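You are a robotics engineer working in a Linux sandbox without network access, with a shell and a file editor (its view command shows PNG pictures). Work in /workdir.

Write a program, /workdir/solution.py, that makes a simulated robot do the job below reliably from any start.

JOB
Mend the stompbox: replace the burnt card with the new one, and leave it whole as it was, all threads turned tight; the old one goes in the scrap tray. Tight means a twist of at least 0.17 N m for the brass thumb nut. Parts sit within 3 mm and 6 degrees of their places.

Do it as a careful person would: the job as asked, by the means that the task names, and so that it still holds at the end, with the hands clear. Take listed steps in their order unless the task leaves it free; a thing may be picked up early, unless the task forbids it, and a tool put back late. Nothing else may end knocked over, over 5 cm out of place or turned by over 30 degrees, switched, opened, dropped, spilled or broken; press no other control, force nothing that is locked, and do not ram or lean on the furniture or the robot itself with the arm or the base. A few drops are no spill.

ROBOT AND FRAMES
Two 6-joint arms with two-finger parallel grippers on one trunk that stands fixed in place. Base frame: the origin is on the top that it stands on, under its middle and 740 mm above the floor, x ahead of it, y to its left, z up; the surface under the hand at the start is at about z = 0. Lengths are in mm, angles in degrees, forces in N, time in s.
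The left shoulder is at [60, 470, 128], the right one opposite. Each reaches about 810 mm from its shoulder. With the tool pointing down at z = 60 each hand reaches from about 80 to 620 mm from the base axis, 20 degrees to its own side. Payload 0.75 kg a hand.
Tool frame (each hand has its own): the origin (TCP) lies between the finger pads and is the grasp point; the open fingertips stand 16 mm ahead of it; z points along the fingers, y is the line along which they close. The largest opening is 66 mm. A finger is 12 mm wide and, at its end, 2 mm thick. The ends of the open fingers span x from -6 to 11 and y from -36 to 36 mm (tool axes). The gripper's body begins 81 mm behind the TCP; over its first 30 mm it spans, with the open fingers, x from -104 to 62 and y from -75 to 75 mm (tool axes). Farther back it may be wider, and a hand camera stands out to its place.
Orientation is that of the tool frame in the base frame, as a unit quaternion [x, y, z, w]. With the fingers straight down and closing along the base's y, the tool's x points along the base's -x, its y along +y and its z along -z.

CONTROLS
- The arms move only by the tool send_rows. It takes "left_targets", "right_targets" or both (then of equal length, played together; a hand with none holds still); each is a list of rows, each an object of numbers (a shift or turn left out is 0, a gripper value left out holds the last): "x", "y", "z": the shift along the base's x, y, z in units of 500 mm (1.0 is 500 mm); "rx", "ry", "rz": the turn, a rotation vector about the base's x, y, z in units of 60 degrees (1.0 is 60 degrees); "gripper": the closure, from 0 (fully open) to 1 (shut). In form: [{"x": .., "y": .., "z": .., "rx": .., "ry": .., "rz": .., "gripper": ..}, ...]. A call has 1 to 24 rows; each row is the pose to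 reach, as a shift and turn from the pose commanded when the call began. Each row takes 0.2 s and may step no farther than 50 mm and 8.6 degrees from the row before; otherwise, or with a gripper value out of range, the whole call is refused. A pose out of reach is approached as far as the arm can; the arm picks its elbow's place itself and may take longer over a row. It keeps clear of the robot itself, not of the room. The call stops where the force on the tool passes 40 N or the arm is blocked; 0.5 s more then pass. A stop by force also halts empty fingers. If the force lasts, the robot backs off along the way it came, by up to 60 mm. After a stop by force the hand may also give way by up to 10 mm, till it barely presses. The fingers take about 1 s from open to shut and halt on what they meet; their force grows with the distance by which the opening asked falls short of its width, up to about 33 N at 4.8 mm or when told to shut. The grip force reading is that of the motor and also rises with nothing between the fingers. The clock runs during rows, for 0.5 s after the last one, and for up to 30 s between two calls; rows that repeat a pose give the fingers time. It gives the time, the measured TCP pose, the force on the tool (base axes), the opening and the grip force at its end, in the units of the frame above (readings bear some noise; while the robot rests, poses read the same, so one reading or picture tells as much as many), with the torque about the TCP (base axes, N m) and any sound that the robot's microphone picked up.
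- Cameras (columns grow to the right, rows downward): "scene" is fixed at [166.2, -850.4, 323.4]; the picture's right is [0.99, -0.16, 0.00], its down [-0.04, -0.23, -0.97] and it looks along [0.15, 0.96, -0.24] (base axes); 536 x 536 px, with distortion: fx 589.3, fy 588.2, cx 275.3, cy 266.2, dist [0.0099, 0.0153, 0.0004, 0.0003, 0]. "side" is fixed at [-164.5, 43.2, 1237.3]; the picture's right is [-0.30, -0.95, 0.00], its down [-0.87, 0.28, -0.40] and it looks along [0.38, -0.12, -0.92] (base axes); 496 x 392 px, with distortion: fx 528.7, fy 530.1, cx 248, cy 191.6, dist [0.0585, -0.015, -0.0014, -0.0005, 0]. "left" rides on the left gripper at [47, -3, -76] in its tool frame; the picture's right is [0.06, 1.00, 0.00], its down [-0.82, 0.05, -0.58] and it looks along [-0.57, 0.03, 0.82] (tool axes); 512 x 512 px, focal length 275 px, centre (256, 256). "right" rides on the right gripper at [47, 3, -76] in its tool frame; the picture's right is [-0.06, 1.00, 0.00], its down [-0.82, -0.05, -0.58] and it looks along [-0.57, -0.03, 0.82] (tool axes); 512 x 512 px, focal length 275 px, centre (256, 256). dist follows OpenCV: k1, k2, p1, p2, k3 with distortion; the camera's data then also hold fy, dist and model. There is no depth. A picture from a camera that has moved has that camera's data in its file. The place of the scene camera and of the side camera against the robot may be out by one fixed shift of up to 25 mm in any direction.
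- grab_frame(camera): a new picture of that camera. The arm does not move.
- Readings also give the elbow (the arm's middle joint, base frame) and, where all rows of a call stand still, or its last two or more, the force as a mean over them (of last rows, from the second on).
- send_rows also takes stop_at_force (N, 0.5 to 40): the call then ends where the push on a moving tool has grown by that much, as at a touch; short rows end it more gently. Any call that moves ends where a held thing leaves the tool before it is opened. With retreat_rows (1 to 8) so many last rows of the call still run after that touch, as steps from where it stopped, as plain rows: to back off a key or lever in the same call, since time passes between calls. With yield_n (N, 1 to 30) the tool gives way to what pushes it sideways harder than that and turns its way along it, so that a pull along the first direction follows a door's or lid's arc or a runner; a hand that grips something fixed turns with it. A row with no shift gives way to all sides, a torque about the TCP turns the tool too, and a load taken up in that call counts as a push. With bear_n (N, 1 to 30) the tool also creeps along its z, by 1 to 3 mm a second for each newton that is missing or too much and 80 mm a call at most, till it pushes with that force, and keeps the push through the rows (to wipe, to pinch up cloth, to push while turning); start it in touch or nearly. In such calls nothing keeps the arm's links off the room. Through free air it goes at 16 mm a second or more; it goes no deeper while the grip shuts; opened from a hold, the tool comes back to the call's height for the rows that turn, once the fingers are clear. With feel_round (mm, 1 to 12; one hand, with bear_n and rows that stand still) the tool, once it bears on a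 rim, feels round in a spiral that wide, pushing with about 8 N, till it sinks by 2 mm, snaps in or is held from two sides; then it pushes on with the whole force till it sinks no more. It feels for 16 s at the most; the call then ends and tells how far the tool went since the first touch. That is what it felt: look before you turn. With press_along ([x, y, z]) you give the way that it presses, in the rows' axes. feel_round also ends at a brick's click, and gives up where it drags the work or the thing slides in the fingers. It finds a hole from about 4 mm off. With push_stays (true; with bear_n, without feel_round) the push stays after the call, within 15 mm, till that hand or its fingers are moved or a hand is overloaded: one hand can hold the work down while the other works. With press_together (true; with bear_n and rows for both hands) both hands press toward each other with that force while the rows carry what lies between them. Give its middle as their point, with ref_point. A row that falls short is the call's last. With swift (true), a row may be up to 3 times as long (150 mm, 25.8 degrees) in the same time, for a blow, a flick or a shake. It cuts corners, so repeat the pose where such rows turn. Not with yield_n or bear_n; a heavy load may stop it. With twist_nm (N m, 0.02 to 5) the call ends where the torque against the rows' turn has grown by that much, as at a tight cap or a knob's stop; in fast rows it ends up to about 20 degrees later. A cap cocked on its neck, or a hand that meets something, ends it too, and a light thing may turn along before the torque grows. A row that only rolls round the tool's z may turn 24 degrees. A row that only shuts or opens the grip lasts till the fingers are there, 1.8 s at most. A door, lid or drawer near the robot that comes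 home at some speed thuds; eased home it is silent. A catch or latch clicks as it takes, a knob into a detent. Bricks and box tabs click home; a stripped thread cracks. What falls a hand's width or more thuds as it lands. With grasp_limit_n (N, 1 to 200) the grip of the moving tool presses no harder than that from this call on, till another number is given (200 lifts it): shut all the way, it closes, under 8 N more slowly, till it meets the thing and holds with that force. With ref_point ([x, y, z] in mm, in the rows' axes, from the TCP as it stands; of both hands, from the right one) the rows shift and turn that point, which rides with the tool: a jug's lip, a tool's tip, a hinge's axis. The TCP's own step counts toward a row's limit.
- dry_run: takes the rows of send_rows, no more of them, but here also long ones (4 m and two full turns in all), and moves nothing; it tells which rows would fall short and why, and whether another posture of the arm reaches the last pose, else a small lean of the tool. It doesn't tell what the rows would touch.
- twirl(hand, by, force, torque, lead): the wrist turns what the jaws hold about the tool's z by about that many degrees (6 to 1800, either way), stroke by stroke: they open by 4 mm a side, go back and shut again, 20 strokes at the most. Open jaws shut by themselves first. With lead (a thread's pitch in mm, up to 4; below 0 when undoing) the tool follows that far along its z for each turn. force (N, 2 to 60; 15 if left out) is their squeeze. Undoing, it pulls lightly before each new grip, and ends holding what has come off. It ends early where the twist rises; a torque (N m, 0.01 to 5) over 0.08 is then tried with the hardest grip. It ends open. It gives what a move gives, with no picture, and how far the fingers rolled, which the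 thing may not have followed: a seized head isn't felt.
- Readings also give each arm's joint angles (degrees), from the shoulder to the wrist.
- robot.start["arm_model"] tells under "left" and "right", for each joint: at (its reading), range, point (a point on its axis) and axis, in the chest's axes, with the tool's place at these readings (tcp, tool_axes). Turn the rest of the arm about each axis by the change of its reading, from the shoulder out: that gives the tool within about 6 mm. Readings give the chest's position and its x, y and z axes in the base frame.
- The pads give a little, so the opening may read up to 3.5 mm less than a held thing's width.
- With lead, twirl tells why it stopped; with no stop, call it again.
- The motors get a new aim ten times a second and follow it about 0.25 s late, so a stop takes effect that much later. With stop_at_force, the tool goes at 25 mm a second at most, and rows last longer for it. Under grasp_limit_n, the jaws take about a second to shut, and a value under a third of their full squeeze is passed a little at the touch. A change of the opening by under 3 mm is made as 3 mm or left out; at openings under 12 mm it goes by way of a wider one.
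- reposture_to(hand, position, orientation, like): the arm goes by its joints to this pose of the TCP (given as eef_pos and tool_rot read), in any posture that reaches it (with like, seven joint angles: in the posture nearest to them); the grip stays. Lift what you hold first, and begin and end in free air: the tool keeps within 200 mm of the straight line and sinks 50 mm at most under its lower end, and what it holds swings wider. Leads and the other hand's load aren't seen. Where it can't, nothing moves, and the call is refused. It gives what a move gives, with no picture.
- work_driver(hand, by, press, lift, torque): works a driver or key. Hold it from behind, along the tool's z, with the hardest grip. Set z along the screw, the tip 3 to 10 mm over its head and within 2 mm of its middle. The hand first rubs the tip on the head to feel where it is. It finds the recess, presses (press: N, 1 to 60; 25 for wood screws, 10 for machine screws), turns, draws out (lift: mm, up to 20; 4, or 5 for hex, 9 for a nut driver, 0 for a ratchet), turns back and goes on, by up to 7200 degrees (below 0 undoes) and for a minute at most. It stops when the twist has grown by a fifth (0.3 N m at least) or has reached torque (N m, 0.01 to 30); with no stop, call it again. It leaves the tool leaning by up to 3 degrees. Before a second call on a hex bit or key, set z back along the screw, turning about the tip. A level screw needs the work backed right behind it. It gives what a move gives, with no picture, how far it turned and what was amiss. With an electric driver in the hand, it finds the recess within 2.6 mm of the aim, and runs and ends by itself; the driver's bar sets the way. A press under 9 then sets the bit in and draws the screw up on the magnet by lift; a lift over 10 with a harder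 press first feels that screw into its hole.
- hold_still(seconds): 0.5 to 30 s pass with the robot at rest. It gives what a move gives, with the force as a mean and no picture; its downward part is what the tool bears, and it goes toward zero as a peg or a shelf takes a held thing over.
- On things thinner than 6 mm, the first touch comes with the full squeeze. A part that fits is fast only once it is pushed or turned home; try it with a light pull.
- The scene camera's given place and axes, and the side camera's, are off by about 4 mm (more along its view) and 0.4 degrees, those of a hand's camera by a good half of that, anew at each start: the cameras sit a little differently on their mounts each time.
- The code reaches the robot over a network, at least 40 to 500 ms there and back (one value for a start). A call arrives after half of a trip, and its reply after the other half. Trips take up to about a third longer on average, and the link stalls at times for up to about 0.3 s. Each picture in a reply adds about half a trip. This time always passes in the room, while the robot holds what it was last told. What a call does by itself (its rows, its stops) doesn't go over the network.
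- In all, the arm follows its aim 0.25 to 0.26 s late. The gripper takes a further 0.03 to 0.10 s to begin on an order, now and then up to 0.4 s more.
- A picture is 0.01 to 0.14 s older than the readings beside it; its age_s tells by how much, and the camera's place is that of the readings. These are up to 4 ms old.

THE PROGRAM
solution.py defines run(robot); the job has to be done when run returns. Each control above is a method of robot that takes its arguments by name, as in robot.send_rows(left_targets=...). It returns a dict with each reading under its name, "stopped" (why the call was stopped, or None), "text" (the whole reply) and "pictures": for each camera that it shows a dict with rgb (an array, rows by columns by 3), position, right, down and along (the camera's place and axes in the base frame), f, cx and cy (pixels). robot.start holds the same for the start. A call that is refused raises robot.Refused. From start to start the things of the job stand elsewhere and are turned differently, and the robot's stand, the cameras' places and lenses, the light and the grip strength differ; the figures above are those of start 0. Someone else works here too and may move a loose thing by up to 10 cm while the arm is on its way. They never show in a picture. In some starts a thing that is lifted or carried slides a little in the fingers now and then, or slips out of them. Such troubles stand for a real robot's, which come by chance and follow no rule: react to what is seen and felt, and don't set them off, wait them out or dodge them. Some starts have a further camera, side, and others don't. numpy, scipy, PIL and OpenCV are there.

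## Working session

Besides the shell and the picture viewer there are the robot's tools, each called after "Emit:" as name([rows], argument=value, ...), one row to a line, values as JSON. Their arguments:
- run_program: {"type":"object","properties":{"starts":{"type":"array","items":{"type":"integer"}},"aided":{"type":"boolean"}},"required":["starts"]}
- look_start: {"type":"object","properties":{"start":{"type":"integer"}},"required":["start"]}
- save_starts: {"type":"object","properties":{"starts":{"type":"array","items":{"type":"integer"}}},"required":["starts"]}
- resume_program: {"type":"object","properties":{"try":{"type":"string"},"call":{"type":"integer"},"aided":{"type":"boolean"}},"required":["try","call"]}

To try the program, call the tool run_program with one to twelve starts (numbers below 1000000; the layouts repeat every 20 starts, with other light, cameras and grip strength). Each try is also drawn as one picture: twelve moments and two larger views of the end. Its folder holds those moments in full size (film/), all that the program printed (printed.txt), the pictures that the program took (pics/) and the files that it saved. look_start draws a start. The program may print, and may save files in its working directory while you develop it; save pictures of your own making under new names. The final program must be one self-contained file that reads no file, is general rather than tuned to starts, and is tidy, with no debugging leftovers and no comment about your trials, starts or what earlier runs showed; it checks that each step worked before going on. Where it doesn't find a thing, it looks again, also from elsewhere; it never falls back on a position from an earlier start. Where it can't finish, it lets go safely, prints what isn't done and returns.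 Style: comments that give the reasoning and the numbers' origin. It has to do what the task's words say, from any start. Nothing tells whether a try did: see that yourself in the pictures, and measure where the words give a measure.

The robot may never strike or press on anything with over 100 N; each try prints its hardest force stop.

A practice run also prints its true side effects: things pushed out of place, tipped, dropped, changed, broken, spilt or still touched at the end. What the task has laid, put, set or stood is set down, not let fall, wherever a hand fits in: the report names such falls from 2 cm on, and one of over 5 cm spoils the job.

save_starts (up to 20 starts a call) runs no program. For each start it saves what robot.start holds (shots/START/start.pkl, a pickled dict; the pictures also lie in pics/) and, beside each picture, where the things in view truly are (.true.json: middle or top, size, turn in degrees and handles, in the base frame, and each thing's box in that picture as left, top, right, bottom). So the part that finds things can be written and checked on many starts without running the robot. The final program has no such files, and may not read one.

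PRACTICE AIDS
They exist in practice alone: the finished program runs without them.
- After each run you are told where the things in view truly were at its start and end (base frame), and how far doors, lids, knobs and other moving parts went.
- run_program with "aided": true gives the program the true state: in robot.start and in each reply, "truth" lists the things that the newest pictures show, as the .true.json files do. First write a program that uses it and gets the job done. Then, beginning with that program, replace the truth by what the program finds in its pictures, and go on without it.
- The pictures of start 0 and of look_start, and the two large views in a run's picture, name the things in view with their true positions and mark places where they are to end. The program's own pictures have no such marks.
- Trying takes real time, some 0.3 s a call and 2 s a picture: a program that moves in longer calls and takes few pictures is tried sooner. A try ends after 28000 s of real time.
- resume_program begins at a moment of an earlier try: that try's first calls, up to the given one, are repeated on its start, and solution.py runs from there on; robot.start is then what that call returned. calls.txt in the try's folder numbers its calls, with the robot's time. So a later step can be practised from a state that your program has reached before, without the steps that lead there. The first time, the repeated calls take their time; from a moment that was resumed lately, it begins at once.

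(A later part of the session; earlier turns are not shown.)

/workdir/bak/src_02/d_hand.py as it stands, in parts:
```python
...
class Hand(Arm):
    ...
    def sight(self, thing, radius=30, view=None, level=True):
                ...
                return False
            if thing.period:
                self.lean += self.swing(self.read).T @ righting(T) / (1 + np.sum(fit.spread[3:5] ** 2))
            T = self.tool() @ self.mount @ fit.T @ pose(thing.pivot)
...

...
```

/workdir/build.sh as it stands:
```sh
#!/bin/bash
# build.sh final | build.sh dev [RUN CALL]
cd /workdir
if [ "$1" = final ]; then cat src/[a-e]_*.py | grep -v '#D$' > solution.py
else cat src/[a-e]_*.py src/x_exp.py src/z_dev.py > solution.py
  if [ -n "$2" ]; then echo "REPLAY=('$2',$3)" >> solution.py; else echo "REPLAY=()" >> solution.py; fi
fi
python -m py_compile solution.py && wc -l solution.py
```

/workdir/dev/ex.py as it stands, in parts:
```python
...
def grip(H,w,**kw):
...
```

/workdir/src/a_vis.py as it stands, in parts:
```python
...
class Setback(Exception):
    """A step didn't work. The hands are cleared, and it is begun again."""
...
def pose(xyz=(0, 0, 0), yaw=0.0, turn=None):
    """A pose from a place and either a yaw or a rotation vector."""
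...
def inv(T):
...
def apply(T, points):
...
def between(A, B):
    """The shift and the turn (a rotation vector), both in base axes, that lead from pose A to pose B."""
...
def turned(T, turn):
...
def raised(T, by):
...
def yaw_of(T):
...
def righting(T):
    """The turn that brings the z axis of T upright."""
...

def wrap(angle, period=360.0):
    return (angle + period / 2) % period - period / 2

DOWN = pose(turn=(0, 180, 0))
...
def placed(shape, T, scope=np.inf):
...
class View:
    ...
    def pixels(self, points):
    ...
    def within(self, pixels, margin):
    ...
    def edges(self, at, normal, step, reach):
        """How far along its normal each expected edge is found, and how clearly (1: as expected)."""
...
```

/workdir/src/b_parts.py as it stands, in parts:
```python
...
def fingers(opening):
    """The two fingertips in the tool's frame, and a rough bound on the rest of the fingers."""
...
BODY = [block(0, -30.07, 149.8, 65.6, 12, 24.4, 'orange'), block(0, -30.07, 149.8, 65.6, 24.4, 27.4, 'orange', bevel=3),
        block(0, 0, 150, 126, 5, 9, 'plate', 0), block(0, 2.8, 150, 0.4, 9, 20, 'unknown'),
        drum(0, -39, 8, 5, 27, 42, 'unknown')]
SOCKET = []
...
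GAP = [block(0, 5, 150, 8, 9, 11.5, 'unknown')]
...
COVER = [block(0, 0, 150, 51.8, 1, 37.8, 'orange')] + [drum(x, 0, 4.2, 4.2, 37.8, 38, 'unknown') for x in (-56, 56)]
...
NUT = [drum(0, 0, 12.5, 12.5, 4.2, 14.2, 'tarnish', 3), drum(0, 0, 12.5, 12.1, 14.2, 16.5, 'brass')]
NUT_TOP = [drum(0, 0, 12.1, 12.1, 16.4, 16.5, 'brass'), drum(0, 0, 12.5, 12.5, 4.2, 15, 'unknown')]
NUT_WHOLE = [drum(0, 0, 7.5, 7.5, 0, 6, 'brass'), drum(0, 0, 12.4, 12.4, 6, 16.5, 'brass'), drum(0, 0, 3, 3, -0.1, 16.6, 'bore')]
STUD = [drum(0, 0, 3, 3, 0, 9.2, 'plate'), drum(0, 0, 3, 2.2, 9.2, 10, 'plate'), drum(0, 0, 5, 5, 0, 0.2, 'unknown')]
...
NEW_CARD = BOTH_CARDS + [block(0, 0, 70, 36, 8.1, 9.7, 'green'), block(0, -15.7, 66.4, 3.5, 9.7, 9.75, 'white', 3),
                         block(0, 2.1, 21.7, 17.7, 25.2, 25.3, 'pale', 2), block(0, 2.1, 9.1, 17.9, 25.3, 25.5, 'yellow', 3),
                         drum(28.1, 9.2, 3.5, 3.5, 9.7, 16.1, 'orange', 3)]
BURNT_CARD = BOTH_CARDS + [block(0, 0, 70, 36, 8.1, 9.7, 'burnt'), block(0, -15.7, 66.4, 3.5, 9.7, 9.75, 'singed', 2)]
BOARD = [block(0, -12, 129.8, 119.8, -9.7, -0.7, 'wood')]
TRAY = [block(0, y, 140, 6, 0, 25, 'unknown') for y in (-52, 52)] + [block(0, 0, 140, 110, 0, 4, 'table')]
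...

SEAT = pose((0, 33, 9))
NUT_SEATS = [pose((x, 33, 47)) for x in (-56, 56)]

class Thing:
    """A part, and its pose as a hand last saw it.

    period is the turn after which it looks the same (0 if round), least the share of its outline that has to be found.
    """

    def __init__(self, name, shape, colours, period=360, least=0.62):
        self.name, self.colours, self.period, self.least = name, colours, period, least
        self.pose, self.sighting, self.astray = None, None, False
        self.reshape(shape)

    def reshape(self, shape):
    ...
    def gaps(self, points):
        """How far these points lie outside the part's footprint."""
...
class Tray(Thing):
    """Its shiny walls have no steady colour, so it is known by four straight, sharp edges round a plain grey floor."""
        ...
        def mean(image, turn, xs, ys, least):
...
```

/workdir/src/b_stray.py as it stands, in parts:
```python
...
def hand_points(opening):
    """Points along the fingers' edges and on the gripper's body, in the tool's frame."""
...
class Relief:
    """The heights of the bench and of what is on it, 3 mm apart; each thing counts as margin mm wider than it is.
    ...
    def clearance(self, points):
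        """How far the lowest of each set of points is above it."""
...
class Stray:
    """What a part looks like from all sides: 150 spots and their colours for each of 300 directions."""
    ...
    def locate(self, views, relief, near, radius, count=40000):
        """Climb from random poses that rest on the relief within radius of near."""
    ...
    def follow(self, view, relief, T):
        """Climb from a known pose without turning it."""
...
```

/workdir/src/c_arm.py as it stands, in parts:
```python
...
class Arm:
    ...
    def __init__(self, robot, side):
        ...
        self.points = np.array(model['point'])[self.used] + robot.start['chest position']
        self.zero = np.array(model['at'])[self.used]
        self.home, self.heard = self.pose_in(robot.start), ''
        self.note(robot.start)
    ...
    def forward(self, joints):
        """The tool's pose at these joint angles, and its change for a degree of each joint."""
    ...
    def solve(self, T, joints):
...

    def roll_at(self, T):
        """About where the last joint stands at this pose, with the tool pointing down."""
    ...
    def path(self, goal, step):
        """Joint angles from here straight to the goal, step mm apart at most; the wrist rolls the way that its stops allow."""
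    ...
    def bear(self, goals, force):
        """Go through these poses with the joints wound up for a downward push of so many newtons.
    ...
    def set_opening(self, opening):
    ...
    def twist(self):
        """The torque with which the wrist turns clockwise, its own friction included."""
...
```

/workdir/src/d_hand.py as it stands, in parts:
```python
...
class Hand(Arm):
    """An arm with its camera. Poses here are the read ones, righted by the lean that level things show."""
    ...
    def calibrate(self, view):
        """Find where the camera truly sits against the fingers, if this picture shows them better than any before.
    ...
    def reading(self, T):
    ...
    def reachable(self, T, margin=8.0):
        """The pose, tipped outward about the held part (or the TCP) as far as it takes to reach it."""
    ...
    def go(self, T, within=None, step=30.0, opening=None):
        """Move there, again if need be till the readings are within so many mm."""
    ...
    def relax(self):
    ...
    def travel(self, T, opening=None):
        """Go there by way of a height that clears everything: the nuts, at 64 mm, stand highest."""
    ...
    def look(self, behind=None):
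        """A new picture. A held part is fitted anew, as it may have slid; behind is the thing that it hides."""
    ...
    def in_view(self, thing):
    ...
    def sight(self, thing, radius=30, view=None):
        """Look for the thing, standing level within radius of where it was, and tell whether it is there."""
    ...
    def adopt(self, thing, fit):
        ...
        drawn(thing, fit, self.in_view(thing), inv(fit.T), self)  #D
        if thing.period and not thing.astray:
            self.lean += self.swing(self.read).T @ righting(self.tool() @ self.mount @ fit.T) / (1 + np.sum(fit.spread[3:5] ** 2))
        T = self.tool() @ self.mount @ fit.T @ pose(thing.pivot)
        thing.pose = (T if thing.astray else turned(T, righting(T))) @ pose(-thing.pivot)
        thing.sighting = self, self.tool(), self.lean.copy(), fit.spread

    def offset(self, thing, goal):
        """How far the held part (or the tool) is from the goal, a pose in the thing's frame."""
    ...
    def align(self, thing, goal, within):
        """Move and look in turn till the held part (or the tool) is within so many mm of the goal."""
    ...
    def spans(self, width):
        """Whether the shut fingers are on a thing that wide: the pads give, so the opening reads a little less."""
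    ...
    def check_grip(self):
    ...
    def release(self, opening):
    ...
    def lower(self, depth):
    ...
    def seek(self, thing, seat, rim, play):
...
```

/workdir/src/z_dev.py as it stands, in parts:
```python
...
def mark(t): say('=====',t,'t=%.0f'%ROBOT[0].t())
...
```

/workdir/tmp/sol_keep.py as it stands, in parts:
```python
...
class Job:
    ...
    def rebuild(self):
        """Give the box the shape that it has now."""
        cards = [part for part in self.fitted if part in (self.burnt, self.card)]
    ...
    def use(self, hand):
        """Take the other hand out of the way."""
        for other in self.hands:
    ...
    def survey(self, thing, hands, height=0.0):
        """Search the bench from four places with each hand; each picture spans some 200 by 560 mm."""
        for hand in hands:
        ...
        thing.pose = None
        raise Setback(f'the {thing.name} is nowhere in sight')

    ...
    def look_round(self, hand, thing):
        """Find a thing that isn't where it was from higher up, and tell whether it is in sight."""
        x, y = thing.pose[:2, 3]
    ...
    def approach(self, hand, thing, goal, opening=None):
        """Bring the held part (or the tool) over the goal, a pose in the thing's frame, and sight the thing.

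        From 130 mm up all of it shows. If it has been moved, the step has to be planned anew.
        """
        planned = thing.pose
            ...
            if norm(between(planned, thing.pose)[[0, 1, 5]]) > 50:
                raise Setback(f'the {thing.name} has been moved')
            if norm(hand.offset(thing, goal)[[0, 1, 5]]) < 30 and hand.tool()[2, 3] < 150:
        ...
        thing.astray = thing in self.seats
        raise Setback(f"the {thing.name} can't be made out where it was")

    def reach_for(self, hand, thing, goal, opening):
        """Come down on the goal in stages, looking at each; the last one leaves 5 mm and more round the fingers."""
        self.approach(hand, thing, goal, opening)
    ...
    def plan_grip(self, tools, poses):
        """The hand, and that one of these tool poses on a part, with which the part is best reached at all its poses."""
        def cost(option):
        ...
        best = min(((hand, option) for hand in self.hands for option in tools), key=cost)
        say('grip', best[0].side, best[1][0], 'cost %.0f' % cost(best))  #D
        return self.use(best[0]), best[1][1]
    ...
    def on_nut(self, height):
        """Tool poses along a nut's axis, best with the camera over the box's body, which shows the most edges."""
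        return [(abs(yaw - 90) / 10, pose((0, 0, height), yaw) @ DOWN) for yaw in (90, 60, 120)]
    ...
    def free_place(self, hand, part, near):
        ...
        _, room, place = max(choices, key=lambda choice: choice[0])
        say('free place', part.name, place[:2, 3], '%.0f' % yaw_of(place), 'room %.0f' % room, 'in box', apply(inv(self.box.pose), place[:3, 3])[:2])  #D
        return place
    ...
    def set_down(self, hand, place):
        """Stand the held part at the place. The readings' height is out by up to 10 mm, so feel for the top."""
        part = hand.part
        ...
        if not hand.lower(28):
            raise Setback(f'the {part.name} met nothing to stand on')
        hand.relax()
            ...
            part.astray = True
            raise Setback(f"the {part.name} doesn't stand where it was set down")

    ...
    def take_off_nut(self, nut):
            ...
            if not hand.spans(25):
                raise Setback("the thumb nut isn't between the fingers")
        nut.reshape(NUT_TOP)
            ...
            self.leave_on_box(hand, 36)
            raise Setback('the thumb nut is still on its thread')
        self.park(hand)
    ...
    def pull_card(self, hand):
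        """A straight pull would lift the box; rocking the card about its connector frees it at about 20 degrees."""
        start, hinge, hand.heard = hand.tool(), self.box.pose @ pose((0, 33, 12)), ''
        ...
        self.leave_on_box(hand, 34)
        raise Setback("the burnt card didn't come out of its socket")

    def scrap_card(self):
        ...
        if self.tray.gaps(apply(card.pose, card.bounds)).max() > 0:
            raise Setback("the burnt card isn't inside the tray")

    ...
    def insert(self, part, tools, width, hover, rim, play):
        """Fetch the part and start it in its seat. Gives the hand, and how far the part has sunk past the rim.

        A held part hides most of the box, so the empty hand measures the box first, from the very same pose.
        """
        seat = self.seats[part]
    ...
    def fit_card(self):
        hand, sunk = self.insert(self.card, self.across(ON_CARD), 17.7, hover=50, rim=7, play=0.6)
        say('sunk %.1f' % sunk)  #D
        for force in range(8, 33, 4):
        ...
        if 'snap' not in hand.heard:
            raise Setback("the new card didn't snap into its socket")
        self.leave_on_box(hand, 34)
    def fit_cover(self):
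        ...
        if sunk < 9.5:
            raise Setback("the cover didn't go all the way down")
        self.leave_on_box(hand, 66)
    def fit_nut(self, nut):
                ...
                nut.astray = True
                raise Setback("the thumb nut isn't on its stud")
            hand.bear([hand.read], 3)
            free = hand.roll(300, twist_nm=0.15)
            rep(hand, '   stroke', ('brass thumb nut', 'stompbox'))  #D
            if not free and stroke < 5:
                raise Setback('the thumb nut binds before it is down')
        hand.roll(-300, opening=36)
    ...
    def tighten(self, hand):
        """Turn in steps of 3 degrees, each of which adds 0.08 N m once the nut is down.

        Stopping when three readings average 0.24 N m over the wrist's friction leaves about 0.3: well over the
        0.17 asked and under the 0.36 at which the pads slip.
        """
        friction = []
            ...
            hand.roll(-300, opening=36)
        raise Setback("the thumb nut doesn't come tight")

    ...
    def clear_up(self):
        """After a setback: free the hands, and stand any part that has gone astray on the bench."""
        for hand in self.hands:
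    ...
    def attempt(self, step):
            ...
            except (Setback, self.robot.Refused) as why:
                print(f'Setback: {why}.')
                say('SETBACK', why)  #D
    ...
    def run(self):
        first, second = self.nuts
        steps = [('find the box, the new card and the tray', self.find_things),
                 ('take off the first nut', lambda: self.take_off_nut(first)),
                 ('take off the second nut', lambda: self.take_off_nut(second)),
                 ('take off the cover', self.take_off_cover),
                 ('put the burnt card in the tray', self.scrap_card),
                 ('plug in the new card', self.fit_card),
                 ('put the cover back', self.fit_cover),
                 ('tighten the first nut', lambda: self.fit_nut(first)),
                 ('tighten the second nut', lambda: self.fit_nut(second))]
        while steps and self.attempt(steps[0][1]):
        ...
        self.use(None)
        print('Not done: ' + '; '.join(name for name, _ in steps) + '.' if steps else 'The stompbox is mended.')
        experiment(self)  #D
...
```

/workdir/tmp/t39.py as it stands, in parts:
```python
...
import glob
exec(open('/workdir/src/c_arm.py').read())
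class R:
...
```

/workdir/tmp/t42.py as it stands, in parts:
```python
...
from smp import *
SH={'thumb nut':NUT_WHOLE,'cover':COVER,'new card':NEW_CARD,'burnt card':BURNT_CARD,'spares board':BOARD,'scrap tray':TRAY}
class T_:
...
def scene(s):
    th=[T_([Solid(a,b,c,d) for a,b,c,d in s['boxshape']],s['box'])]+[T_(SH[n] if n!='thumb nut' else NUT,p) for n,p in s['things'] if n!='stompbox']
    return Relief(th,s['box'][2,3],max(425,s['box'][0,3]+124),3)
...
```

View /workdir/tmp/v.png

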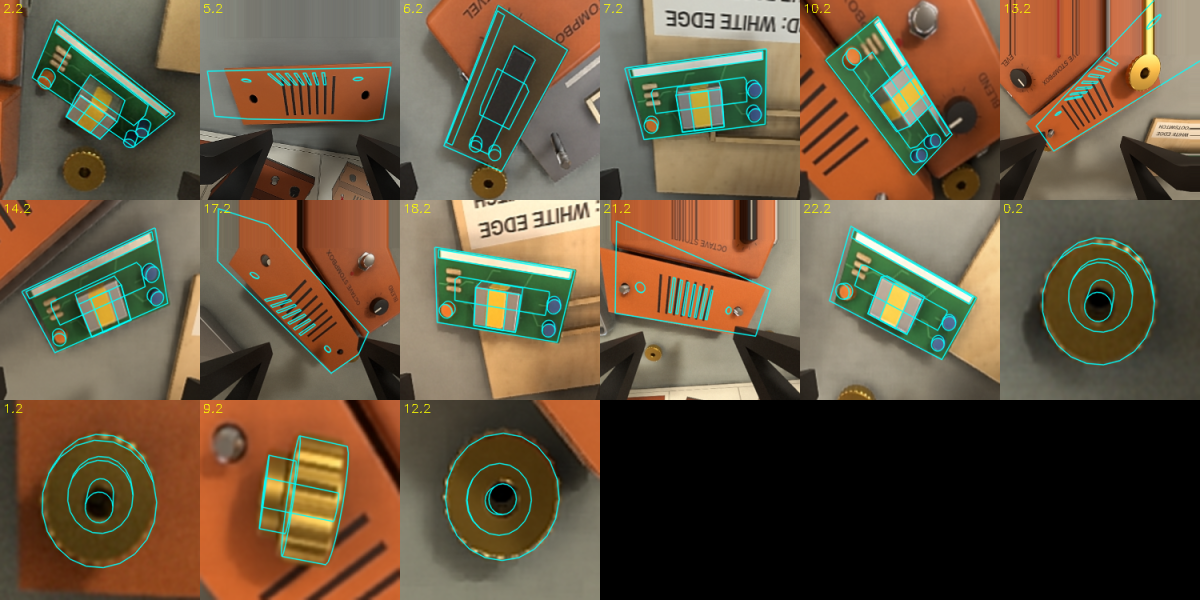

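```bash
cd /workdir; python - <<'EOF'
import re
def sub(f,a,b,n=1):
    s=open(f).read(); assert s.count(a)>=1,(f,a); open(f,'w').write(s.replace(a,b) if n==0 else s.replace(a,b,n))
# ---- vis
sub('src/a_vis.py','''def wrap(angle''','''def levelled(T, about=(0, 0, 0)):
    """T, turned upright about one of its own points."""
    T = T @ pose(about)
    return turned(T, righting(T)) @ pose(np.negative(about))


def wrap(angle''')
# ---- parts
sub('src/b_parts.py','''    period is the turn after which it looks the same (0 if round), least the share of its outline that has to be found.
    """

    def __init__(self, name, shape, colours, period=360, least=0.62):
        self.name, self.colours, self.period, self.least = name, colours, period, least
''','''    period is the turn after which it looks the same (0 if round), least the share of its outline that has to be found.
    A loose part also has its whole shape, and its grips: a point, the axis along which the fingers close, and the width.
    """

    def __init__(self, name, shape, colours, period=360, least=0.62, whole=None, grips=()):
        self.name, self.colours, self.period, self.least = name, colours, period, least
        self.whole, self.grips = whole or shape, grips
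''')
sub('src/b_parts.py','''SEAT = pose((0, 33, 9))
''','''# A card is taken by its transformer, or by its connector if it lies upside down. The first grip is the usual one.
CARD_GRIPS = [((0, 2.1, 20), (0, 1, 0), 17.7), ((0, 2.1, 20), (1, 0, 0), 21.7), ((0, 0, 0), (1, 0, 0), 50.3)]
COVER_GRIPS = [((x, 0, 29), (0, 1, 0), 52) for x in (0, -25, 25)] + [((0, y, 19.4), (0, 0, 1), 37) for y in (-18, 18)]
NUT_GRIPS = [((0, 0, 11.5), (np.cos(a), np.sin(a), 0), 25) for a in np.radians(range(0, 180, 10))]

SEAT = pose((0, 33, 9))
''')
# ---- arm
sub('src/c_arm.py','''        self.zero = np.array(model['at'])[self.used]
''','''        self.zero, self.range = np.array(model['at'])[self.used], np.array(model['range'])[self.used]
''')
sub('src/c_arm.py','''    def roll_at(self, T):''','''    def can(self, T):
        """Whether the arm takes this pose with room at its stops, and with the wrist well bent."""
        joints = self.solve(T, self.joints)
        joints[5] = wrap(joints[5])
        return self.spare(T) > 8 and joints[4] > 20 and np.all(np.abs(self.range - joints[:, None]) > 5) and np.all(
            (self.range[:, 0] < joints) & (joints < self.range[:, 1]))

    def roll_at(self, T):''')
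sub('src/c_arm.py','''        return self.spare(T) > 8 and joints[4] > 20 and np.all(np.abs(self.range - joints[:, None]) > 5) and np.all(
            (self.range[:, 0] < joints) & (joints < self.range[:, 1]))
''','''        low, high = self.range.T
        return self.spare(T) > 8 and joints[4] > 20 and np.all((low + 5 < joints) & (joints < high - 5))
''')
# ---- hand
sub('src/d_hand.py','''        if thing.period and not thing.astray:
''','''        if thing.period:
''')
sub('src/d_hand.py','''        T = self.tool() @ self.mount @ fit.T @ pose(thing.pivot)
        thing.pose = (T if thing.astray else turned(T, righting(T))) @ pose(-thing.pivot)
''','''        thing.pose = levelled(self.tool() @ self.mount @ fit.T, thing.pivot)
''')
EOF
cat > src/e_job.py <<'EOF'


# ---------------------------------------------------------------- finding, fetching and setting down

# The pads' middle in the tool's frame.
PADS = (4, 0, 9)


class Bench:
    """The two hands and the things on the bench, with all that doesn't depend on the order of the job."""

    def __init__(self, robot):
        self.robot = robot
        self.hands = [Hand(robot, side) for side in ('left', 'right')]
        self.box = Thing('stompbox', BODY, dict(orange=70, brass=12, black=12, cream=8, burnt=12, table=45))
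        self.cover = Thing('cover', COVER, dict(orange=70, black=12, table=45), period=180, grips=COVER_GRIPS)
        self.nuts = [Thing('thumb nut', NUT, dict(brass=30, table=30), period=0, whole=NUT_WHOLE, grips=NUT_GRIPS)
                     for _ in NUT_SEATS]
        self.burnt = Thing('burnt card', BURNT_CARD, dict(burnt=50, singed=10, blue=8, table=40), least=0.55,
                           grips=CARD_GRIPS)
        self.card = Thing('new card', NEW_CARD + BOARD, dict(green=35, wood=40, white=6, yellow=6, table=20),
                          whole=NEW_CARD, grips=CARD_GRIPS)
        self.board = Thing('spares board', BOARD, dict(wood=60, table=40))
        self.tray = Tray('scrap tray', TRAY, {}, period=180)
        self.seats = {self.burnt: SEAT, self.card: SEAT, self.cover: SEAT, **dict(zip(self.nuts, NUT_SEATS))}
        self.fitted = [self.burnt, self.cover, *self.nuts]
        self.back = 425.0
        self.rebuild()

    def rebuild(self):
        """Give the box the shape that it has now."""
        cards = [part for part in self.fitted if part in (self.burnt, self.card)]
        shown = [part for part in self.fitted if part not in cards or self.cover not in self.fitted]
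        inside = GAP if self.cover in shown else [] if cards else SOCKET
        shapes = [placed(NUT_TOP if part in self.nuts else part.shape, self.seats[part]) for part in shown]
        # Put back, the cover sits up to 1.3 mm off its place, so it alone is fitted; the body's edges would disagree.
        body = placed(BODY, np.eye(4), scope=0) if self.card in cards and self.cover in shown else BODY
        self.box.reshape(sum(shapes, body + inside))

    def obstacles(self, but):
        things = [self.box, self.board, self.tray, *self.seats]
        return [thing for thing in things
                if thing is not but and thing not in self.fitted and thing.pose is not None and not thing.astray]

    def relief(self, but, margin):
        return Relief(self.obstacles(but), self.box.pose[2, 3], self.back, margin)

    def nearest(self, T):
        return min(self.hands, key=lambda hand: norm(T[:2, 3] - hand.shoulder[:2]))

    def keeper(self, part):
        """The hand that will need the part next."""
        return self.nearest(self.tray.pose if part is self.burnt else self.box.pose @ self.seats[part])

    def use(self, hand):
        """Take the other hand out of the way."""
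        for other in self.hands:
            rest = pose((200, 330 * other.outward, 200)) @ DOWN
            if other is not hand and norm(between(other.tool(), rest)[:3]) > 20:
                other.travel(rest, opening=66)
        return hand

    # ------------------------------------------------------------ finding

    def survey(self, thing, hands, height=0.0):
        """Search the bench from four places with each hand; each picture spans some 200 by 560 mm."""
        for hand in hands:
            self.use(hand)
            for x, y in ((260, 130), (170, 150), (350, 130), (260, 260)):
                T = pose((x, y * hand.outward, 250)) @ DOWN
                if norm(between(hand.tool(), T)) > 15:
                    hand.travel(T)
                thing.pose = pose((x + 20, 120 * hand.outward, height))
                view = hand.look()
                hand.calibrate(view)
                if hand.sight(thing, 230, view):
                    return
        thing.pose = None
        raise Setback(f'the {thing.name} is nowhere in sight')

    def find_things(self):
        left, right = self.hands
        self.survey(self.box, [left, right])
        # The leaflet's foot is at least this far behind the box's middle.
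        self.back = max(self.back, self.box.pose[0, 3] + 124)
        self.survey(self.card, [left, right], 9)
        self.board.pose = self.card.pose
        self.survey(self.tray, [right, left])

    def look_round(self, hand, thing):
        """Find a thing that isn't where it was from higher up, and tell whether it is in sight."""
        x, y = thing.pose[:2, 3]
        for ahead in (0, -90, 90):
            hand.travel(pose((np.clip(x + ahead, 190, 400), y, 230)) @ DOWN)
            if hand.sight(thing, 150):
                return True
        return False

    def approach(self, hand, thing, goal, opening=None):
        """Bring the held part (or the tool) over the goal, a pose in the thing's frame, and sight the thing.

        From 130 mm up all of it shows. If it has been moved, the step has to be planned anew.
        """
        planned, loose = thing.pose, thing in self.seats
        for _ in range(3):
            above = thing.pose @ goal @ inv(hand.grip)
            hand.travel(raised(above, 130 - above[2, 3]), opening)
            if not (hand.sight(thing, 45) or not loose and self.look_round(hand, thing)):
                break
            if norm(between(planned, thing.pose)[[0, 1, 5]]) > 45:
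                thing.astray = loose
                raise Setback(f'the {thing.name} has been moved')
            if norm(hand.offset(thing, goal)[[0, 1, 5]]) < 30 and hand.tool()[2, 3] < 150:
                return
        thing.astray = loose
        raise Setback(f"the {thing.name} can't be made out where it was")

    def reach_for(self, hand, thing, goal, opening):
        """Come down on the goal in stages, looking at each; the last one leaves 5 mm and more round the fingers."""
        self.approach(hand, thing, goal, opening)
        hand.align(thing, raised(goal, 42), 3.0)
        hand.align(thing, raised(goal, 18), 1.5)
        hand.go(thing.pose @ goal, within=1.0, step=8)

    # ------------------------------------------------------------ planning

    def plan_grip(self, tools, poses):
        """The hand, and that one of these tool poses on a part, with which the part is best reached at all its poses."""
        def cost(option):
            hand, (rank, tool) = option
            wanted = [hand.reading(raised(T @ tool, up)) for T in poses for up in (0, 70)]
            spare, roll = min(map(hand.spare, wanted)), max(abs(hand.roll_at(T)) for T in wanted)
            return rank + 2 * max(0, 22 - spare) - 0.01 * spare + 0.02 * roll + 3 * max(0, roll - 150)

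        best = min(((hand, option) for hand in self.hands for option in tools), key=cost)
        say('grip', best[0].side, best[1][0], 'cost %.0f' % cost(best))  #D
        return self.use(best[0]), best[1][1]

    def across(self, part):
        """Tool poses for the part's usual grip. Tipping the tool about its closing line gains up to 100 mm of reach."""
        return [(abs(pitch), pose(part.grips[0][0], turn=(0, pitch, 0)) @ pose(yaw=yaw) @ DOWN @ pose(np.negative(PADS)))
                for pitch in range(-30, 31, 3) for yaw in (0, 180)]

    def on_nut(self, height):
        """Tool poses along a nut's axis, best with the camera over the box's body, which shows the most edges."""
        return [(abs(yaw - 90) / 10, pose((0, 0, height), yaw) @ DOWN) for yaw in (90, 60, 120)]

    def free_place(self, hand, part, near):
        """A place on the bench for the part, tilted as near is and close to it, with 45 mm of room all round."""
        x, y = np.meshgrid(np.arange(60, 520, 10), np.arange(-400, 400, 10))
        places = np.c_[x.ravel(), y.ravel(), 0 * x.ravel()]
        # The gripper's body needs 195 mm from the trunk, and an arm works from 195 to 555 mm from its shoulder.
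        reach = np.array([norm(places[:, :2] - other.shoulder[:2], axis=1) for other in (hand, self.keeper(part))])
        usable = np.min([norm(places, axis=1) - 150, reach[0] - 150, 600 - reach.max(axis=0)], axis=0)
        relief, choices = self.relief(part, 9), []
        for turn in range(-180, 180, 30):
            T = pose(yaw=turn) @ pose(-near[:3, 3]) @ near
            points = places[:, None] + apply(T, part.bounds)
            # The leads lie beyond y = 405.
            room = np.min([thing.gaps(points) for thing in self.obstacles(part)]
                          + [self.back + 10 - points[..., 0], 430 - np.abs(points[..., 1])], axis=(0, 2))
            worth = 20 * np.minimum(np.minimum(room, usable), 45) - norm(places - near[:3, 3], axis=1) - 0.5 * abs(turn)
            T = raised(T, -points[0, :, 2].min())
            if hand.part:
                body = apply(raised(T, relief.floor) @ inv(hand.grip), hand_points(66)[::3])
                worth += 20 * np.minimum(relief.clearance(places[:, None] + body) + 5, 0)
            choices += [(worth[k], pose(places[k]) @ T) for k in np.argsort(-worth)[:40:4]]
        for worth, place in sorted(choices, key=lambda choice: -choice[0]):
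            if not hand.part or hand.can(hand.reading(hand.reachable(place @ inv(hand.grip), 9))):
                say('free place', part.name, place[:2, 3], '%.0f' % yaw_of(place), 'worth %.0f' % worth, 'in box', apply(inv(self.box.pose), place[:3, 3])[:2])  #D
                return place
        raise Setback(f'there is no room for the {part.name}')

    # ------------------------------------------------------------ carrying

    def carry(self, hand, goal):
        """Take the held part to the goal, 22 to 34 mm over whatever lies beneath, so that it can't fall far."""
        tools = [hand.tool(hand.forward(joints)[0])
                 for joints in hand.path(hand.reading(hand.reachable(goal @ inv(hand.grip))), 10)]
        # Two hands may disagree on a thing's place by 20 mm.
        relief, points = self.relief(hand.part, 20), np.vstack([apply(hand.grip, hand.part.bounds), hand_points(hand.width)])
        heights = np.array([T[2, 3] + 22 - relief.clearance(apply(T, points)) for T in tools])
        heights = maximum_filter1d(heights[-1] + 12 * np.ceil((heights - heights[-1] - 3) / 12), 3, mode='nearest')
        last = len(tools) - 1
        corners = [(0, heights[0])]
        for k in np.flatnonzero(np.diff(heights)):
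            corners += [(k + (heights[k] > heights[k + 1]), height) for height in heights[k:k + 2]]
        say('carry', [(k, int(h)) for k, h in corners], last)  #D
        for k, height in corners + [(last, heights[last])]:
            T = raised(tools[k], height - tools[k][2, 3])
            if norm(between(hand.tool(), T)) > 8:
                hand.go(T, step=20)
        hand.go(goal @ inv(hand.grip), step=10)

    def set_down(self, hand, place):
        """Stand the held part at the place. The readings' height is out by up to 10 mm, so feel for the top."""
        part = hand.part
        self.carry(hand, raised(place, 25))
        hand.look()
        hand.go(raised(place, 13) @ inv(hand.grip), within=2.0, step=8)
        if not hand.lower(28):
            raise Setback(f'the {part.name} met nothing to stand on')
        hand.relax()
        hand.release(min(hand.width + 16, 66))
        part.pose, part.astray = levelled(part.pose), True
        part.reshape(NUT if part in self.nuts else part.whole)
        hand.go(hand.tool() @ pose((0, 0, -35)), step=10)
        if not hand.sight(part):
            raise Setback(f"the {part.name} doesn't stand where it was set down")
        part.astray = False

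    def park(self, hand):
        """Set the held part down close by, as upright as the gripper's room over the bench allows."""
        now, tool = hand.tool() @ hand.grip, hand.tool() @ inv(DOWN)
        turn = righting(turned(tool, righting(now)))
        for tilt in (50, 45, 40, 30, 20, 0):
            near = turned(turned(now, righting(now)), turn * max(0, 1 - tilt / (norm(turn) + 1e-9)))
            if apply(near @ inv(hand.grip), hand_points(hand.width))[:, 2].min() > apply(near, hand.part.bounds)[:, 2].min() - 1:
                break
        say('park tilt', norm(turn), tilt, 'left', norm(righting(near)))  #D
        self.set_down(hand, self.free_place(hand, hand.part, near))

    def take(self, hand, part, width):
        hand.hold(part, width)
        part.astray = False
        part.reshape(NUT_TOP if part in self.nuts else part.whole)
        hand.go(raised(hand.tool(), 20), step=5)

    def pick(self, hand, part, tool):
        width = part.grips[0][2]
        part.astray = True
        self.reach_for(hand, part, tool, min(width + 16, 66))
        self.take(hand, part, width)

    # ------------------------------------------------------------ a part that has fallen or been moved

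    def scan(self, hand, part, T):
        """Look from this pose, and measure anew the other things that show."""
        hand.travel(T, 66)
        view = hand.look()
        free = view.clear()
        for thing in self.obstacles(part):
            at = view.pixels(apply(hand.in_view(thing), thing.pivot))
            if view.within(at, 10) and free[int(at[1]), int(at[0])]:
                hand.sight(thing, 30, view)
        view.pose = hand.tool() @ hand.mount
        return view

    def close_views(self, hand, part, middle):
        """Pictures from three sides, 25 degrees from the vertical; the trunk may be in the way of one."""
        views = []
        for yaw in (70, -70, 0):
            with suppress(Setback):
                T = pose(middle + (0, 0, 50 + max(40, part.size)), yaw) @ pose((-25, 0, 0)) @ DOWN
                views.append(self.scan(hand, part, T))
        return views

    def sharpen(self, part, stray, views, T):
        """Make the pose exact by the part's edges, if they show. The cover's vents alone tell its top from its sides."""
        if part in self.nuts:
            return levelled(T, stray.middle) if norm(righting(T)) < 25 else T
        rolls, reaches = ((0, 90, 180, 270), (14, 10, 7, 5, 3, 2)) if part.vented else ((0, -10, 10), (6, 4, 3, 2))
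        most = 0
        for view, start in product(views, [T @ pose(stray.middle, turn=(roll, 0, 0)) @ pose(-stray.middle) for roll in rolls]):
            others = [(thing.shape, inv(view.pose) @ thing.pose) for thing in self.obstacles(part)]
            fit = part.fit(view, inv(view.pose) @ start, reaches, (6, 6, 6, 12, 12, 8), others)
            if fit.share > 0.7 and fit.share * fit.count > most:
                most, T = fit.share * fit.count, view.pose @ fit.T
        say('   sharpen', most)  #D
        return T

    def find_stray(self, part, stray):
        """Search round where the part was lost, and look closely at whatever is like it. Gives the hand that found it."""
        x, y = part.pose[:2, 3]
        for ahead, aside in ((0, 0), (-90, 70), (90, -70), (-90, -70), (90, 70), (0, 220), (0, -220)):
            spot = np.array([min(x + ahead, self.back - 30), np.clip(y + aside, -350, 350), 0])
            spot *= max(1, 190 / norm(spot))
            hand = self.use(self.nearest(pose(spot)))
            view = self.scan(hand, part, raised(pose(spot), 200) @ DOWN)
            T, vote = stray.locate([view], self.relief(part, 3), spot, 130)
            say('  #%d coarse' % (len(LOG) - 1), part.name, '%.2f' % vote, apply(T, stray.middle), 'tilt %.0f' % norm(righting(T))); strayed(part, view, T)  #D
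            # The part itself gets 0.2 to 0.5.
            if vote > 0.12:
                hand = self.use(self.nearest(T))
                views = self.close_views(hand, part, apply(T, stray.middle))
                if views:
                    T, vote = stray.locate(views, self.relief(part, 3), apply(T, stray.middle), 30, 20000)
                    say('  #%d close' % (len(LOG) - 1), part.name, '%.2f' % vote, apply(T, stray.middle), 'tilt %.0f' % norm(righting(T))); strayed(part, views[-1], T)  #D
                    if vote > 0.15:
                        part.pose = self.sharpen(part, stray, views, T)
                        return hand
        raise Setback(f'the {part.name} is nowhere in sight')

    def any_grip(self, hand, part):
        """The tool pose on a part that lies anyhow, and its width there, that keeps clearest and rights it best."""
        relief, options = self.relief(part, 3), []
        for rank, (point, closing, width) in enumerate(part.grips):
            frame = pose(point)
            frame[:3, :3] = np.roll(np.linalg.svd([closing])[2], 1, axis=0).T
            frame[:3, 0] = np.cross(frame[:3, 1], frame[:3, 2])
            points = np.vstack([hand_points(width + 5), hand_points(min(width + 14, 66))])
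            for pitch, yaw in product(range(0, 360, 10), (0, 180)):
                tool = frame @ pose(turn=(0, pitch, 0)) @ pose(yaw=yaw) @ pose(np.negative(PADS))
                T = part.pose @ tool
                tilt, against = (np.degrees(np.arccos(np.clip(-M[2, 2], -1, 1))) for M in (T, tool))
                if tilt > 51 or any(np.any(np.all(apply(tool, points) @ solid.normals.T < solid.offsets + 1.3, axis=1))
                                    for solid in part.whole):
                    continue
                clear = min(relief.clearance(apply(T, points - (0, 0, back))) for back in (0, 15, 30, 45))
                cost = 2 * max(0, against - 45) + 0.4 * (tilt + against) + 8 * max(0, 4 - clear) + 5 * rank * bool(part.period)
                options.append((cost + 0.03 * abs(hand.roll_at(T)), clear, tool, width))
        for cost, clear, tool, width in sorted(options, key=lambda option: option[0]):
            if clear > -6 and all(hand.can(hand.reading(part.pose @ tool @ pose((0, 0, -back)))) for back in (0, 45)):
                say('any grip cost %.0f clear %.0f' % (cost, clear), width, 'tilt', norm(righting(part.pose @ tool @ DOWN)), norm(righting(tool @ DOWN)))  #D
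                return tool, width
        raise Setback(f"the fingers can't get at the {part.name}")

    def in_tray(self, part):
        return self.tray.gaps(apply(part.pose, part.bounds)).max() < 0

    def rescue(self, part):
        """Find the part, and see that it stands upright on the bench, in the clear and within reach."""
        part.reshape(NUT if part in self.nuts else part.whole)
        stray = Stray(part.whole)
        hand = self.find_stray(part, stray)
        room = min(thing.gaps(apply(part.pose, part.bounds)).min() for thing in self.obstacles(part))
        reach = norm(part.pose[:2, 3] - self.keeper(part).shoulder[:2])
        say('  stray at', part.pose[:3, 3], 'tilt %.0f room %.0f reach %.0f' % (norm(righting(part.pose)), room, reach)); rep(hand, '  truth', (part.name, 'brass ' + part.name))  #D
        if part is self.burnt and self.in_tray(part) or (
                norm(righting(part.pose)) < 6 and room > 25 and 195 < reach < 570 and hand.sight(part)):
            part.astray = False
            return
        tool, width = self.any_grip(hand, part)
        # Tilting the tool shifts it by up to 6 mm against its readings, so the part is measured once more from close by.
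        hand.travel(part.pose @ tool @ pose((0, 0, -45)), min(width + 14, 66))
        view = hand.look()
        view.pose = hand.tool() @ hand.mount
        T, vote = stray.follow(view, self.relief(part, 3), part.pose)
        say('  #%d follow' % (len(LOG) - 1), '%.2f' % vote, between(part.pose, T)[:3]); strayed(part, view, T)  #D
        if vote < 0.08:
            raise Setback(f"the {part.name} isn't where it was seen")
        part.pose = self.sharpen(part, stray, [view], T)
        strayed(part, view, part.pose)  #D
        hand.go(part.pose @ tool @ pose((0, 0, -25)), within=1.5, step=10)
        hand.go(part.pose @ tool, within=1.5, step=8)
        self.take(hand, part, width)
        hand.look()
        self.park(hand)
EOF
cat > src/e_mend.py <<'EOF'


# ---------------------------------------------------------------- the job

class Job(Bench):
    def take_from_box(self, hand, part):
        part.pose = self.box.pose @ self.seats[part]
        hand.hold(part, part.grips[0][2])
        self.fitted.remove(part)
        self.rebuild()

    def leave_on_box(self, hand, opening):
        self.fitted.append(hand.part)
        self.rebuild()
        hand.relax()
        hand.release(opening)

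    # ------------------------------------------------------------ taking apart

    def take_off_nut(self, nut):
        if nut not in self.fitted:
            return
        seat = self.seats[nut]
        hand, tool = self.plan_grip(self.on_nut(24.5), [self.box.pose @ seat])
        self.reach_for(hand, self.box, seat @ tool, 36)
        hand.align(self.box, seat @ tool, 1.1)
        # The thread is 6 turns long, and a stroke makes 300 of the wrist's 350 degrees.
        for stroke in range(8):
            hand.roll(150 - hand.sense * hand.joints[5], opening=36)
            hand.roll(-300, opening=0)
            rep(hand, '   stroke')  #D
            if not hand.spans(25):
                raise Setback("the thumb nut isn't between the fingers")
        nut.reshape(NUT_TOP)
        self.take_from_box(hand, nut)
        hand.grip = inv(hand.tool()) @ raised(nut.pose, 6)
        start = hand.tool()
        hand.go(raised(start, 12), step=4)
        if hand.tool()[2, 3] < start[2, 3] + 4:
            self.leave_on_box(hand, 36)
            raise Setback('the thumb nut is still on its thread')
        self.park(hand)

    def take_off_cover(self):
        if self.cover not in self.fitted:
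            return
        seat = self.box.pose @ SEAT
        place = self.free_place(self.nearest(seat), self.cover, seat)
        hand, tool = self.plan_grip(self.across(self.cover), [seat, place])
        self.reach_for(hand, self.box, SEAT @ tool, 66)
        self.take_from_box(hand, self.cover)
        # The holes leave the studs after 12 mm; the walls then pass the card with 5 mm to spare.
        hand.go(raised(hand.tool(), 15), step=5)
        hand.go(self.box.pose @ raised(SEAT, 60) @ inv(hand.grip), step=10)
        self.set_down(hand, place)

    def pull_card(self, hand):
        """A straight pull would lift the box; rocking the card about its connector frees it at about 20 degrees."""
        start, hinge, hand.heard = hand.tool(), self.box.pose @ pose((0, 33, 12)), ''
        for angle in (*range(4, 33, 4), 20, 8):
            hand.bear([hand.reading(hinge @ pose(turn=(-angle, 0, 0)) @ inv(hinge) @ start)], -5)
            rep(hand, '   pry %d' % angle)  #D
            if 'pop' in hand.heard:
                hand.go(raised(start, 15), step=5)
                return
            if not hand.spans(17.7):
                break
        self.leave_on_box(hand, 34)
        hand.go(raised(start, 15), step=5)
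        raise Setback("the burnt card didn't come out of its socket")

    def scrap_card(self):
        card = self.burnt
        if card not in self.fitted and self.in_tray(card):
            return
        source = self.box.pose @ SEAT if card in self.fitted else card.pose
        hand, tool = self.plan_grip(self.across(card), [source, pose(self.tray.pose[:3, 3], yaw_of(source))])
        # The held card would hide the tray, so that is measured first.
        x, y = self.tray.pose[:2, 3]
        hand.travel(pose((x + 10, y, 170)) @ DOWN, 66)
        if not (hand.sight(self.tray, 45) or self.look_round(hand, self.tray)):
            raise Setback('the scrap tray is nowhere in sight')
        if card in self.fitted:
            self.reach_for(hand, self.box, SEAT @ tool, 34)
            self.take_from_box(hand, card)
            self.pull_card(hand)
        else:
            self.pick(hand, card, tool)
        places = [self.tray.pose @ pose((0, 0, 4), yaw) for yaw in (0, 180)]
        self.set_down(hand, min(places, key=lambda T: abs(wrap(yaw_of(T) - yaw_of(source))) + abs(hand.roll_at(T @ tool))))
        hand.travel(pose((x + 10, y, 170)) @ DOWN, 66)
        if not (hand.sight(self.tray, 45) and self.in_tray(card)):
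            raise Setback("the burnt card isn't inside the tray")

    # ------------------------------------------------------------ putting together

    def insert(self, part, tools, hover, rim, play):
        """Fetch the part and start it in its seat. Gives the hand, and how far the part has sunk past the rim.

        A held part hides most of the box, so the empty hand measures the box first, from the very same pose.
        """
        seat = self.seats[part]
        hand, tool = self.plan_grip(tools, [self.box.pose @ seat] + [part.pose] * bool(part.period))
        self.approach(hand, self.box, seat @ tool, 66)
        hand.align(self.box, raised(seat @ tool, hover), 3.0)
        if part in self.nuts:
            box = hand.in_view(self.box)
            stud = hand.view.fit(STUD, box @ seat, (1, 1, 0.01, 0.01, 0.01, 0.01), (4, 3, 2), (0, 0, 0), [(COVER, box @ SEAT)])
            say('   stud', stud.share, stud.count, (inv(box @ seat) @ stud.T)[:2, 3])  #D
            seat = inv(box) @ stud.T if stud.share > 0.6 else seat
            turns = [pose(part.pose[:3, 3], yaw_of(self.box.pose) + yaw) for yaw in (0, 60, -60)]
            part.pose = next(T for T in turns if abs(hand.roll_at(T @ tool)) < 150)
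        self.pick(hand, part, tool)
        hand.look()
        self.carry(hand, self.box.pose @ raised(seat, hover))
        try:
            hand.align(self.box, raised(seat, hover), 2.0)
        except Setback:
            if hand.part:
                self.look_round(hand, self.box)
            raise
        hand.heard = ''
        return hand, hand.seek(self.box, seat, rim, play)

    def fit_card(self):
        hand, sunk = self.insert(self.card, self.across(self.card), hover=50, rim=7, play=0.6)
        say('sunk %.1f' % sunk)  #D
        for force in range(8, 33, 4):
            if 'snap' not in hand.heard:
                hand.check_grip()
                hand.bear([hand.read], force)
                rep(hand, '   bear %d' % force); say('   offset', hand.offset(self.box, SEAT))  #D
        if 'snap' not in hand.heard:
            raise Setback("the new card didn't snap into its socket")
        self.leave_on_box(hand, 34)

    def fit_cover(self):
        self.take_off_cover()
        hand, sunk = self.insert(self.cover, self.across(self.cover), hover=58, rim=12, play=1.0)
        say('sunk %.1f' % sunk)  #D
        if sunk < 9.5:
            raise Setback("the cover didn't go all the way down")
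        self.leave_on_box(hand, 66)

    def fit_nut(self, nut):
        self.take_off_nut(nut)
        hand, sunk = self.insert(nut, self.on_nut(20), hover=30, rim=10, play=0.6)
        say('sunk %.1f' % sunk, 'grip', hand.grip[:3, 3])  #D
        aside = pose((*hand.grip[:2, 3], 0))
        self.leave_on_box(hand, 36)
        if norm(aside[:3, 3]) > 1.5:
            hand.go(hand.tool() @ aside, within=1.0)
        # Seven strokes stop 60 degrees short of the thread's end. A stop at speed would come 20 degrees late.
        for stroke in range(7):
            hand.roll(-150 - hand.sense * hand.joints[5], opening=36)
            hand.set_opening(0)
            if not hand.spans(25):
                self.fitted.remove(nut)
                self.rebuild()
                nut.astray = True
                raise Setback("the thumb nut isn't on its stud")
            hand.bear([hand.read], 3)
            free = hand.roll(300, twist_nm=0.15)
            rep(hand, '   stroke', ('brass thumb nut', 'stompbox'))  #D
            if not free and stroke < 5:
                raise Setback('the thumb nut binds before it is down')
        hand.roll(-300, opening=36)
        self.tighten(hand)
        hand.set_opening(36)

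    def tighten(self, hand):
        """Turn in steps of 3 degrees, each of which adds 0.08 N m once the nut is down.

        Stopping when three readings average 0.24 N m over the wrist's friction leaves about 0.3: well over the
        0.17 asked and under the 0.36 at which the pads slip.
        """
        friction = []
        for _ in range(9):
            hand.roll(3)
            friction.append(hand.twist())
        for _ in range(4):
            hand.set_opening(0)
            twists = []
            while hand.sense * hand.joints[5] < 155 and hand.spans(25):
                hand.roll(3)
                twists.append(hand.twist() - np.mean(friction[1:]))
                if sum(twists[-3:]) > 3 * 0.24 or sum(twists[-8:]) > 8 * 0.2:
                    say('tight', np.array(friction), len(twists), np.array(twists[-10:])); rep(hand, 'tight', ('brass thumb nut', 'stompbox'))  #D
                    return
            hand.roll(-300, opening=36)
        raise Setback("the thumb nut doesn't come tight")

    # ------------------------------------------------------------ the whole

    def clear_up(self):
        """After a setback: free the hands, and stand any part that has gone astray on the bench."""
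        for hand in self.hands:
            if hand.part is not None:
                hand.go(raised(hand.tool(), 15), step=5)
                self.park(hand)
            elif hand.tool()[2, 3] < 100:
                hand.set_opening(min(hand.width + 14, 66))
        for part in self.seats:
            if part.astray:
                self.rescue(part)

    def attempt(self, step):
        for setbacks in range(8):
            try:
                if setbacks:
                    self.clear_up()
                step()
                return True
            except (Setback, self.robot.Refused) as why:
                print(f'Setback: {why}.')
                say('SETBACK', why)  #D
        return False

    def run(self):
        first, second = self.nuts
        steps = [('find the box, the new card and the tray', self.find_things),
                 ('take off the first nut', lambda: self.take_off_nut(first)),
                 ('take off the second nut', lambda: self.take_off_nut(second)),
                 ('take off the cover', self.take_off_cover),
                 ('put the burnt card in the tray', self.scrap_card),
                 ('plug in the new card', self.fit_card),
                 ('put the cover back', self.fit_cover),
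                 ('tighten the first nut', lambda: self.fit_nut(first)),
                 ('tighten the second nut', lambda: self.fit_nut(second))]
        while steps and self.attempt(steps[0][1]):
            mark(steps[0][0])  #D
            steps.pop(0)
        self.use(None)
        print('Not done: ' + '; '.join(name for name, _ in steps) + '.' if steps else 'The stompbox is mended.')
        experiment(self)  #D


def run(robot):
    Job(robot).run()
EOF
cp src/x_exp.py bak/x_exp_collect.py
cat > src/x_exp.py <<'EOF'

def experiment(job): pass
SEED=0
def DROP(part,S): return False
EOF
cat >> src/z_dev.py <<'EOF'
def strayed(part,view,T): LOG[-1].setdefault('stray',[]).append((part.name,inv(view.pose)@T))
EOF
./build.sh dev; python -c "
import pickle; s=pickle.load(open('shots/0/start.pkl','rb')); print(s['arm_model']['left']['range'], s['arm_model']['left']['at'])"
```

```text
1708 solution.py
[[-175.0, 175.0], [-104.0, 70.0], [0.0, 0.0], [2.0, 178.0], [-175.0, 175.0], [-105.0, 126.0], [-175.0, 175.0]] [55.93, 39.33, 0.0, 32.51, -0.03, 109.5, 55.46]
```

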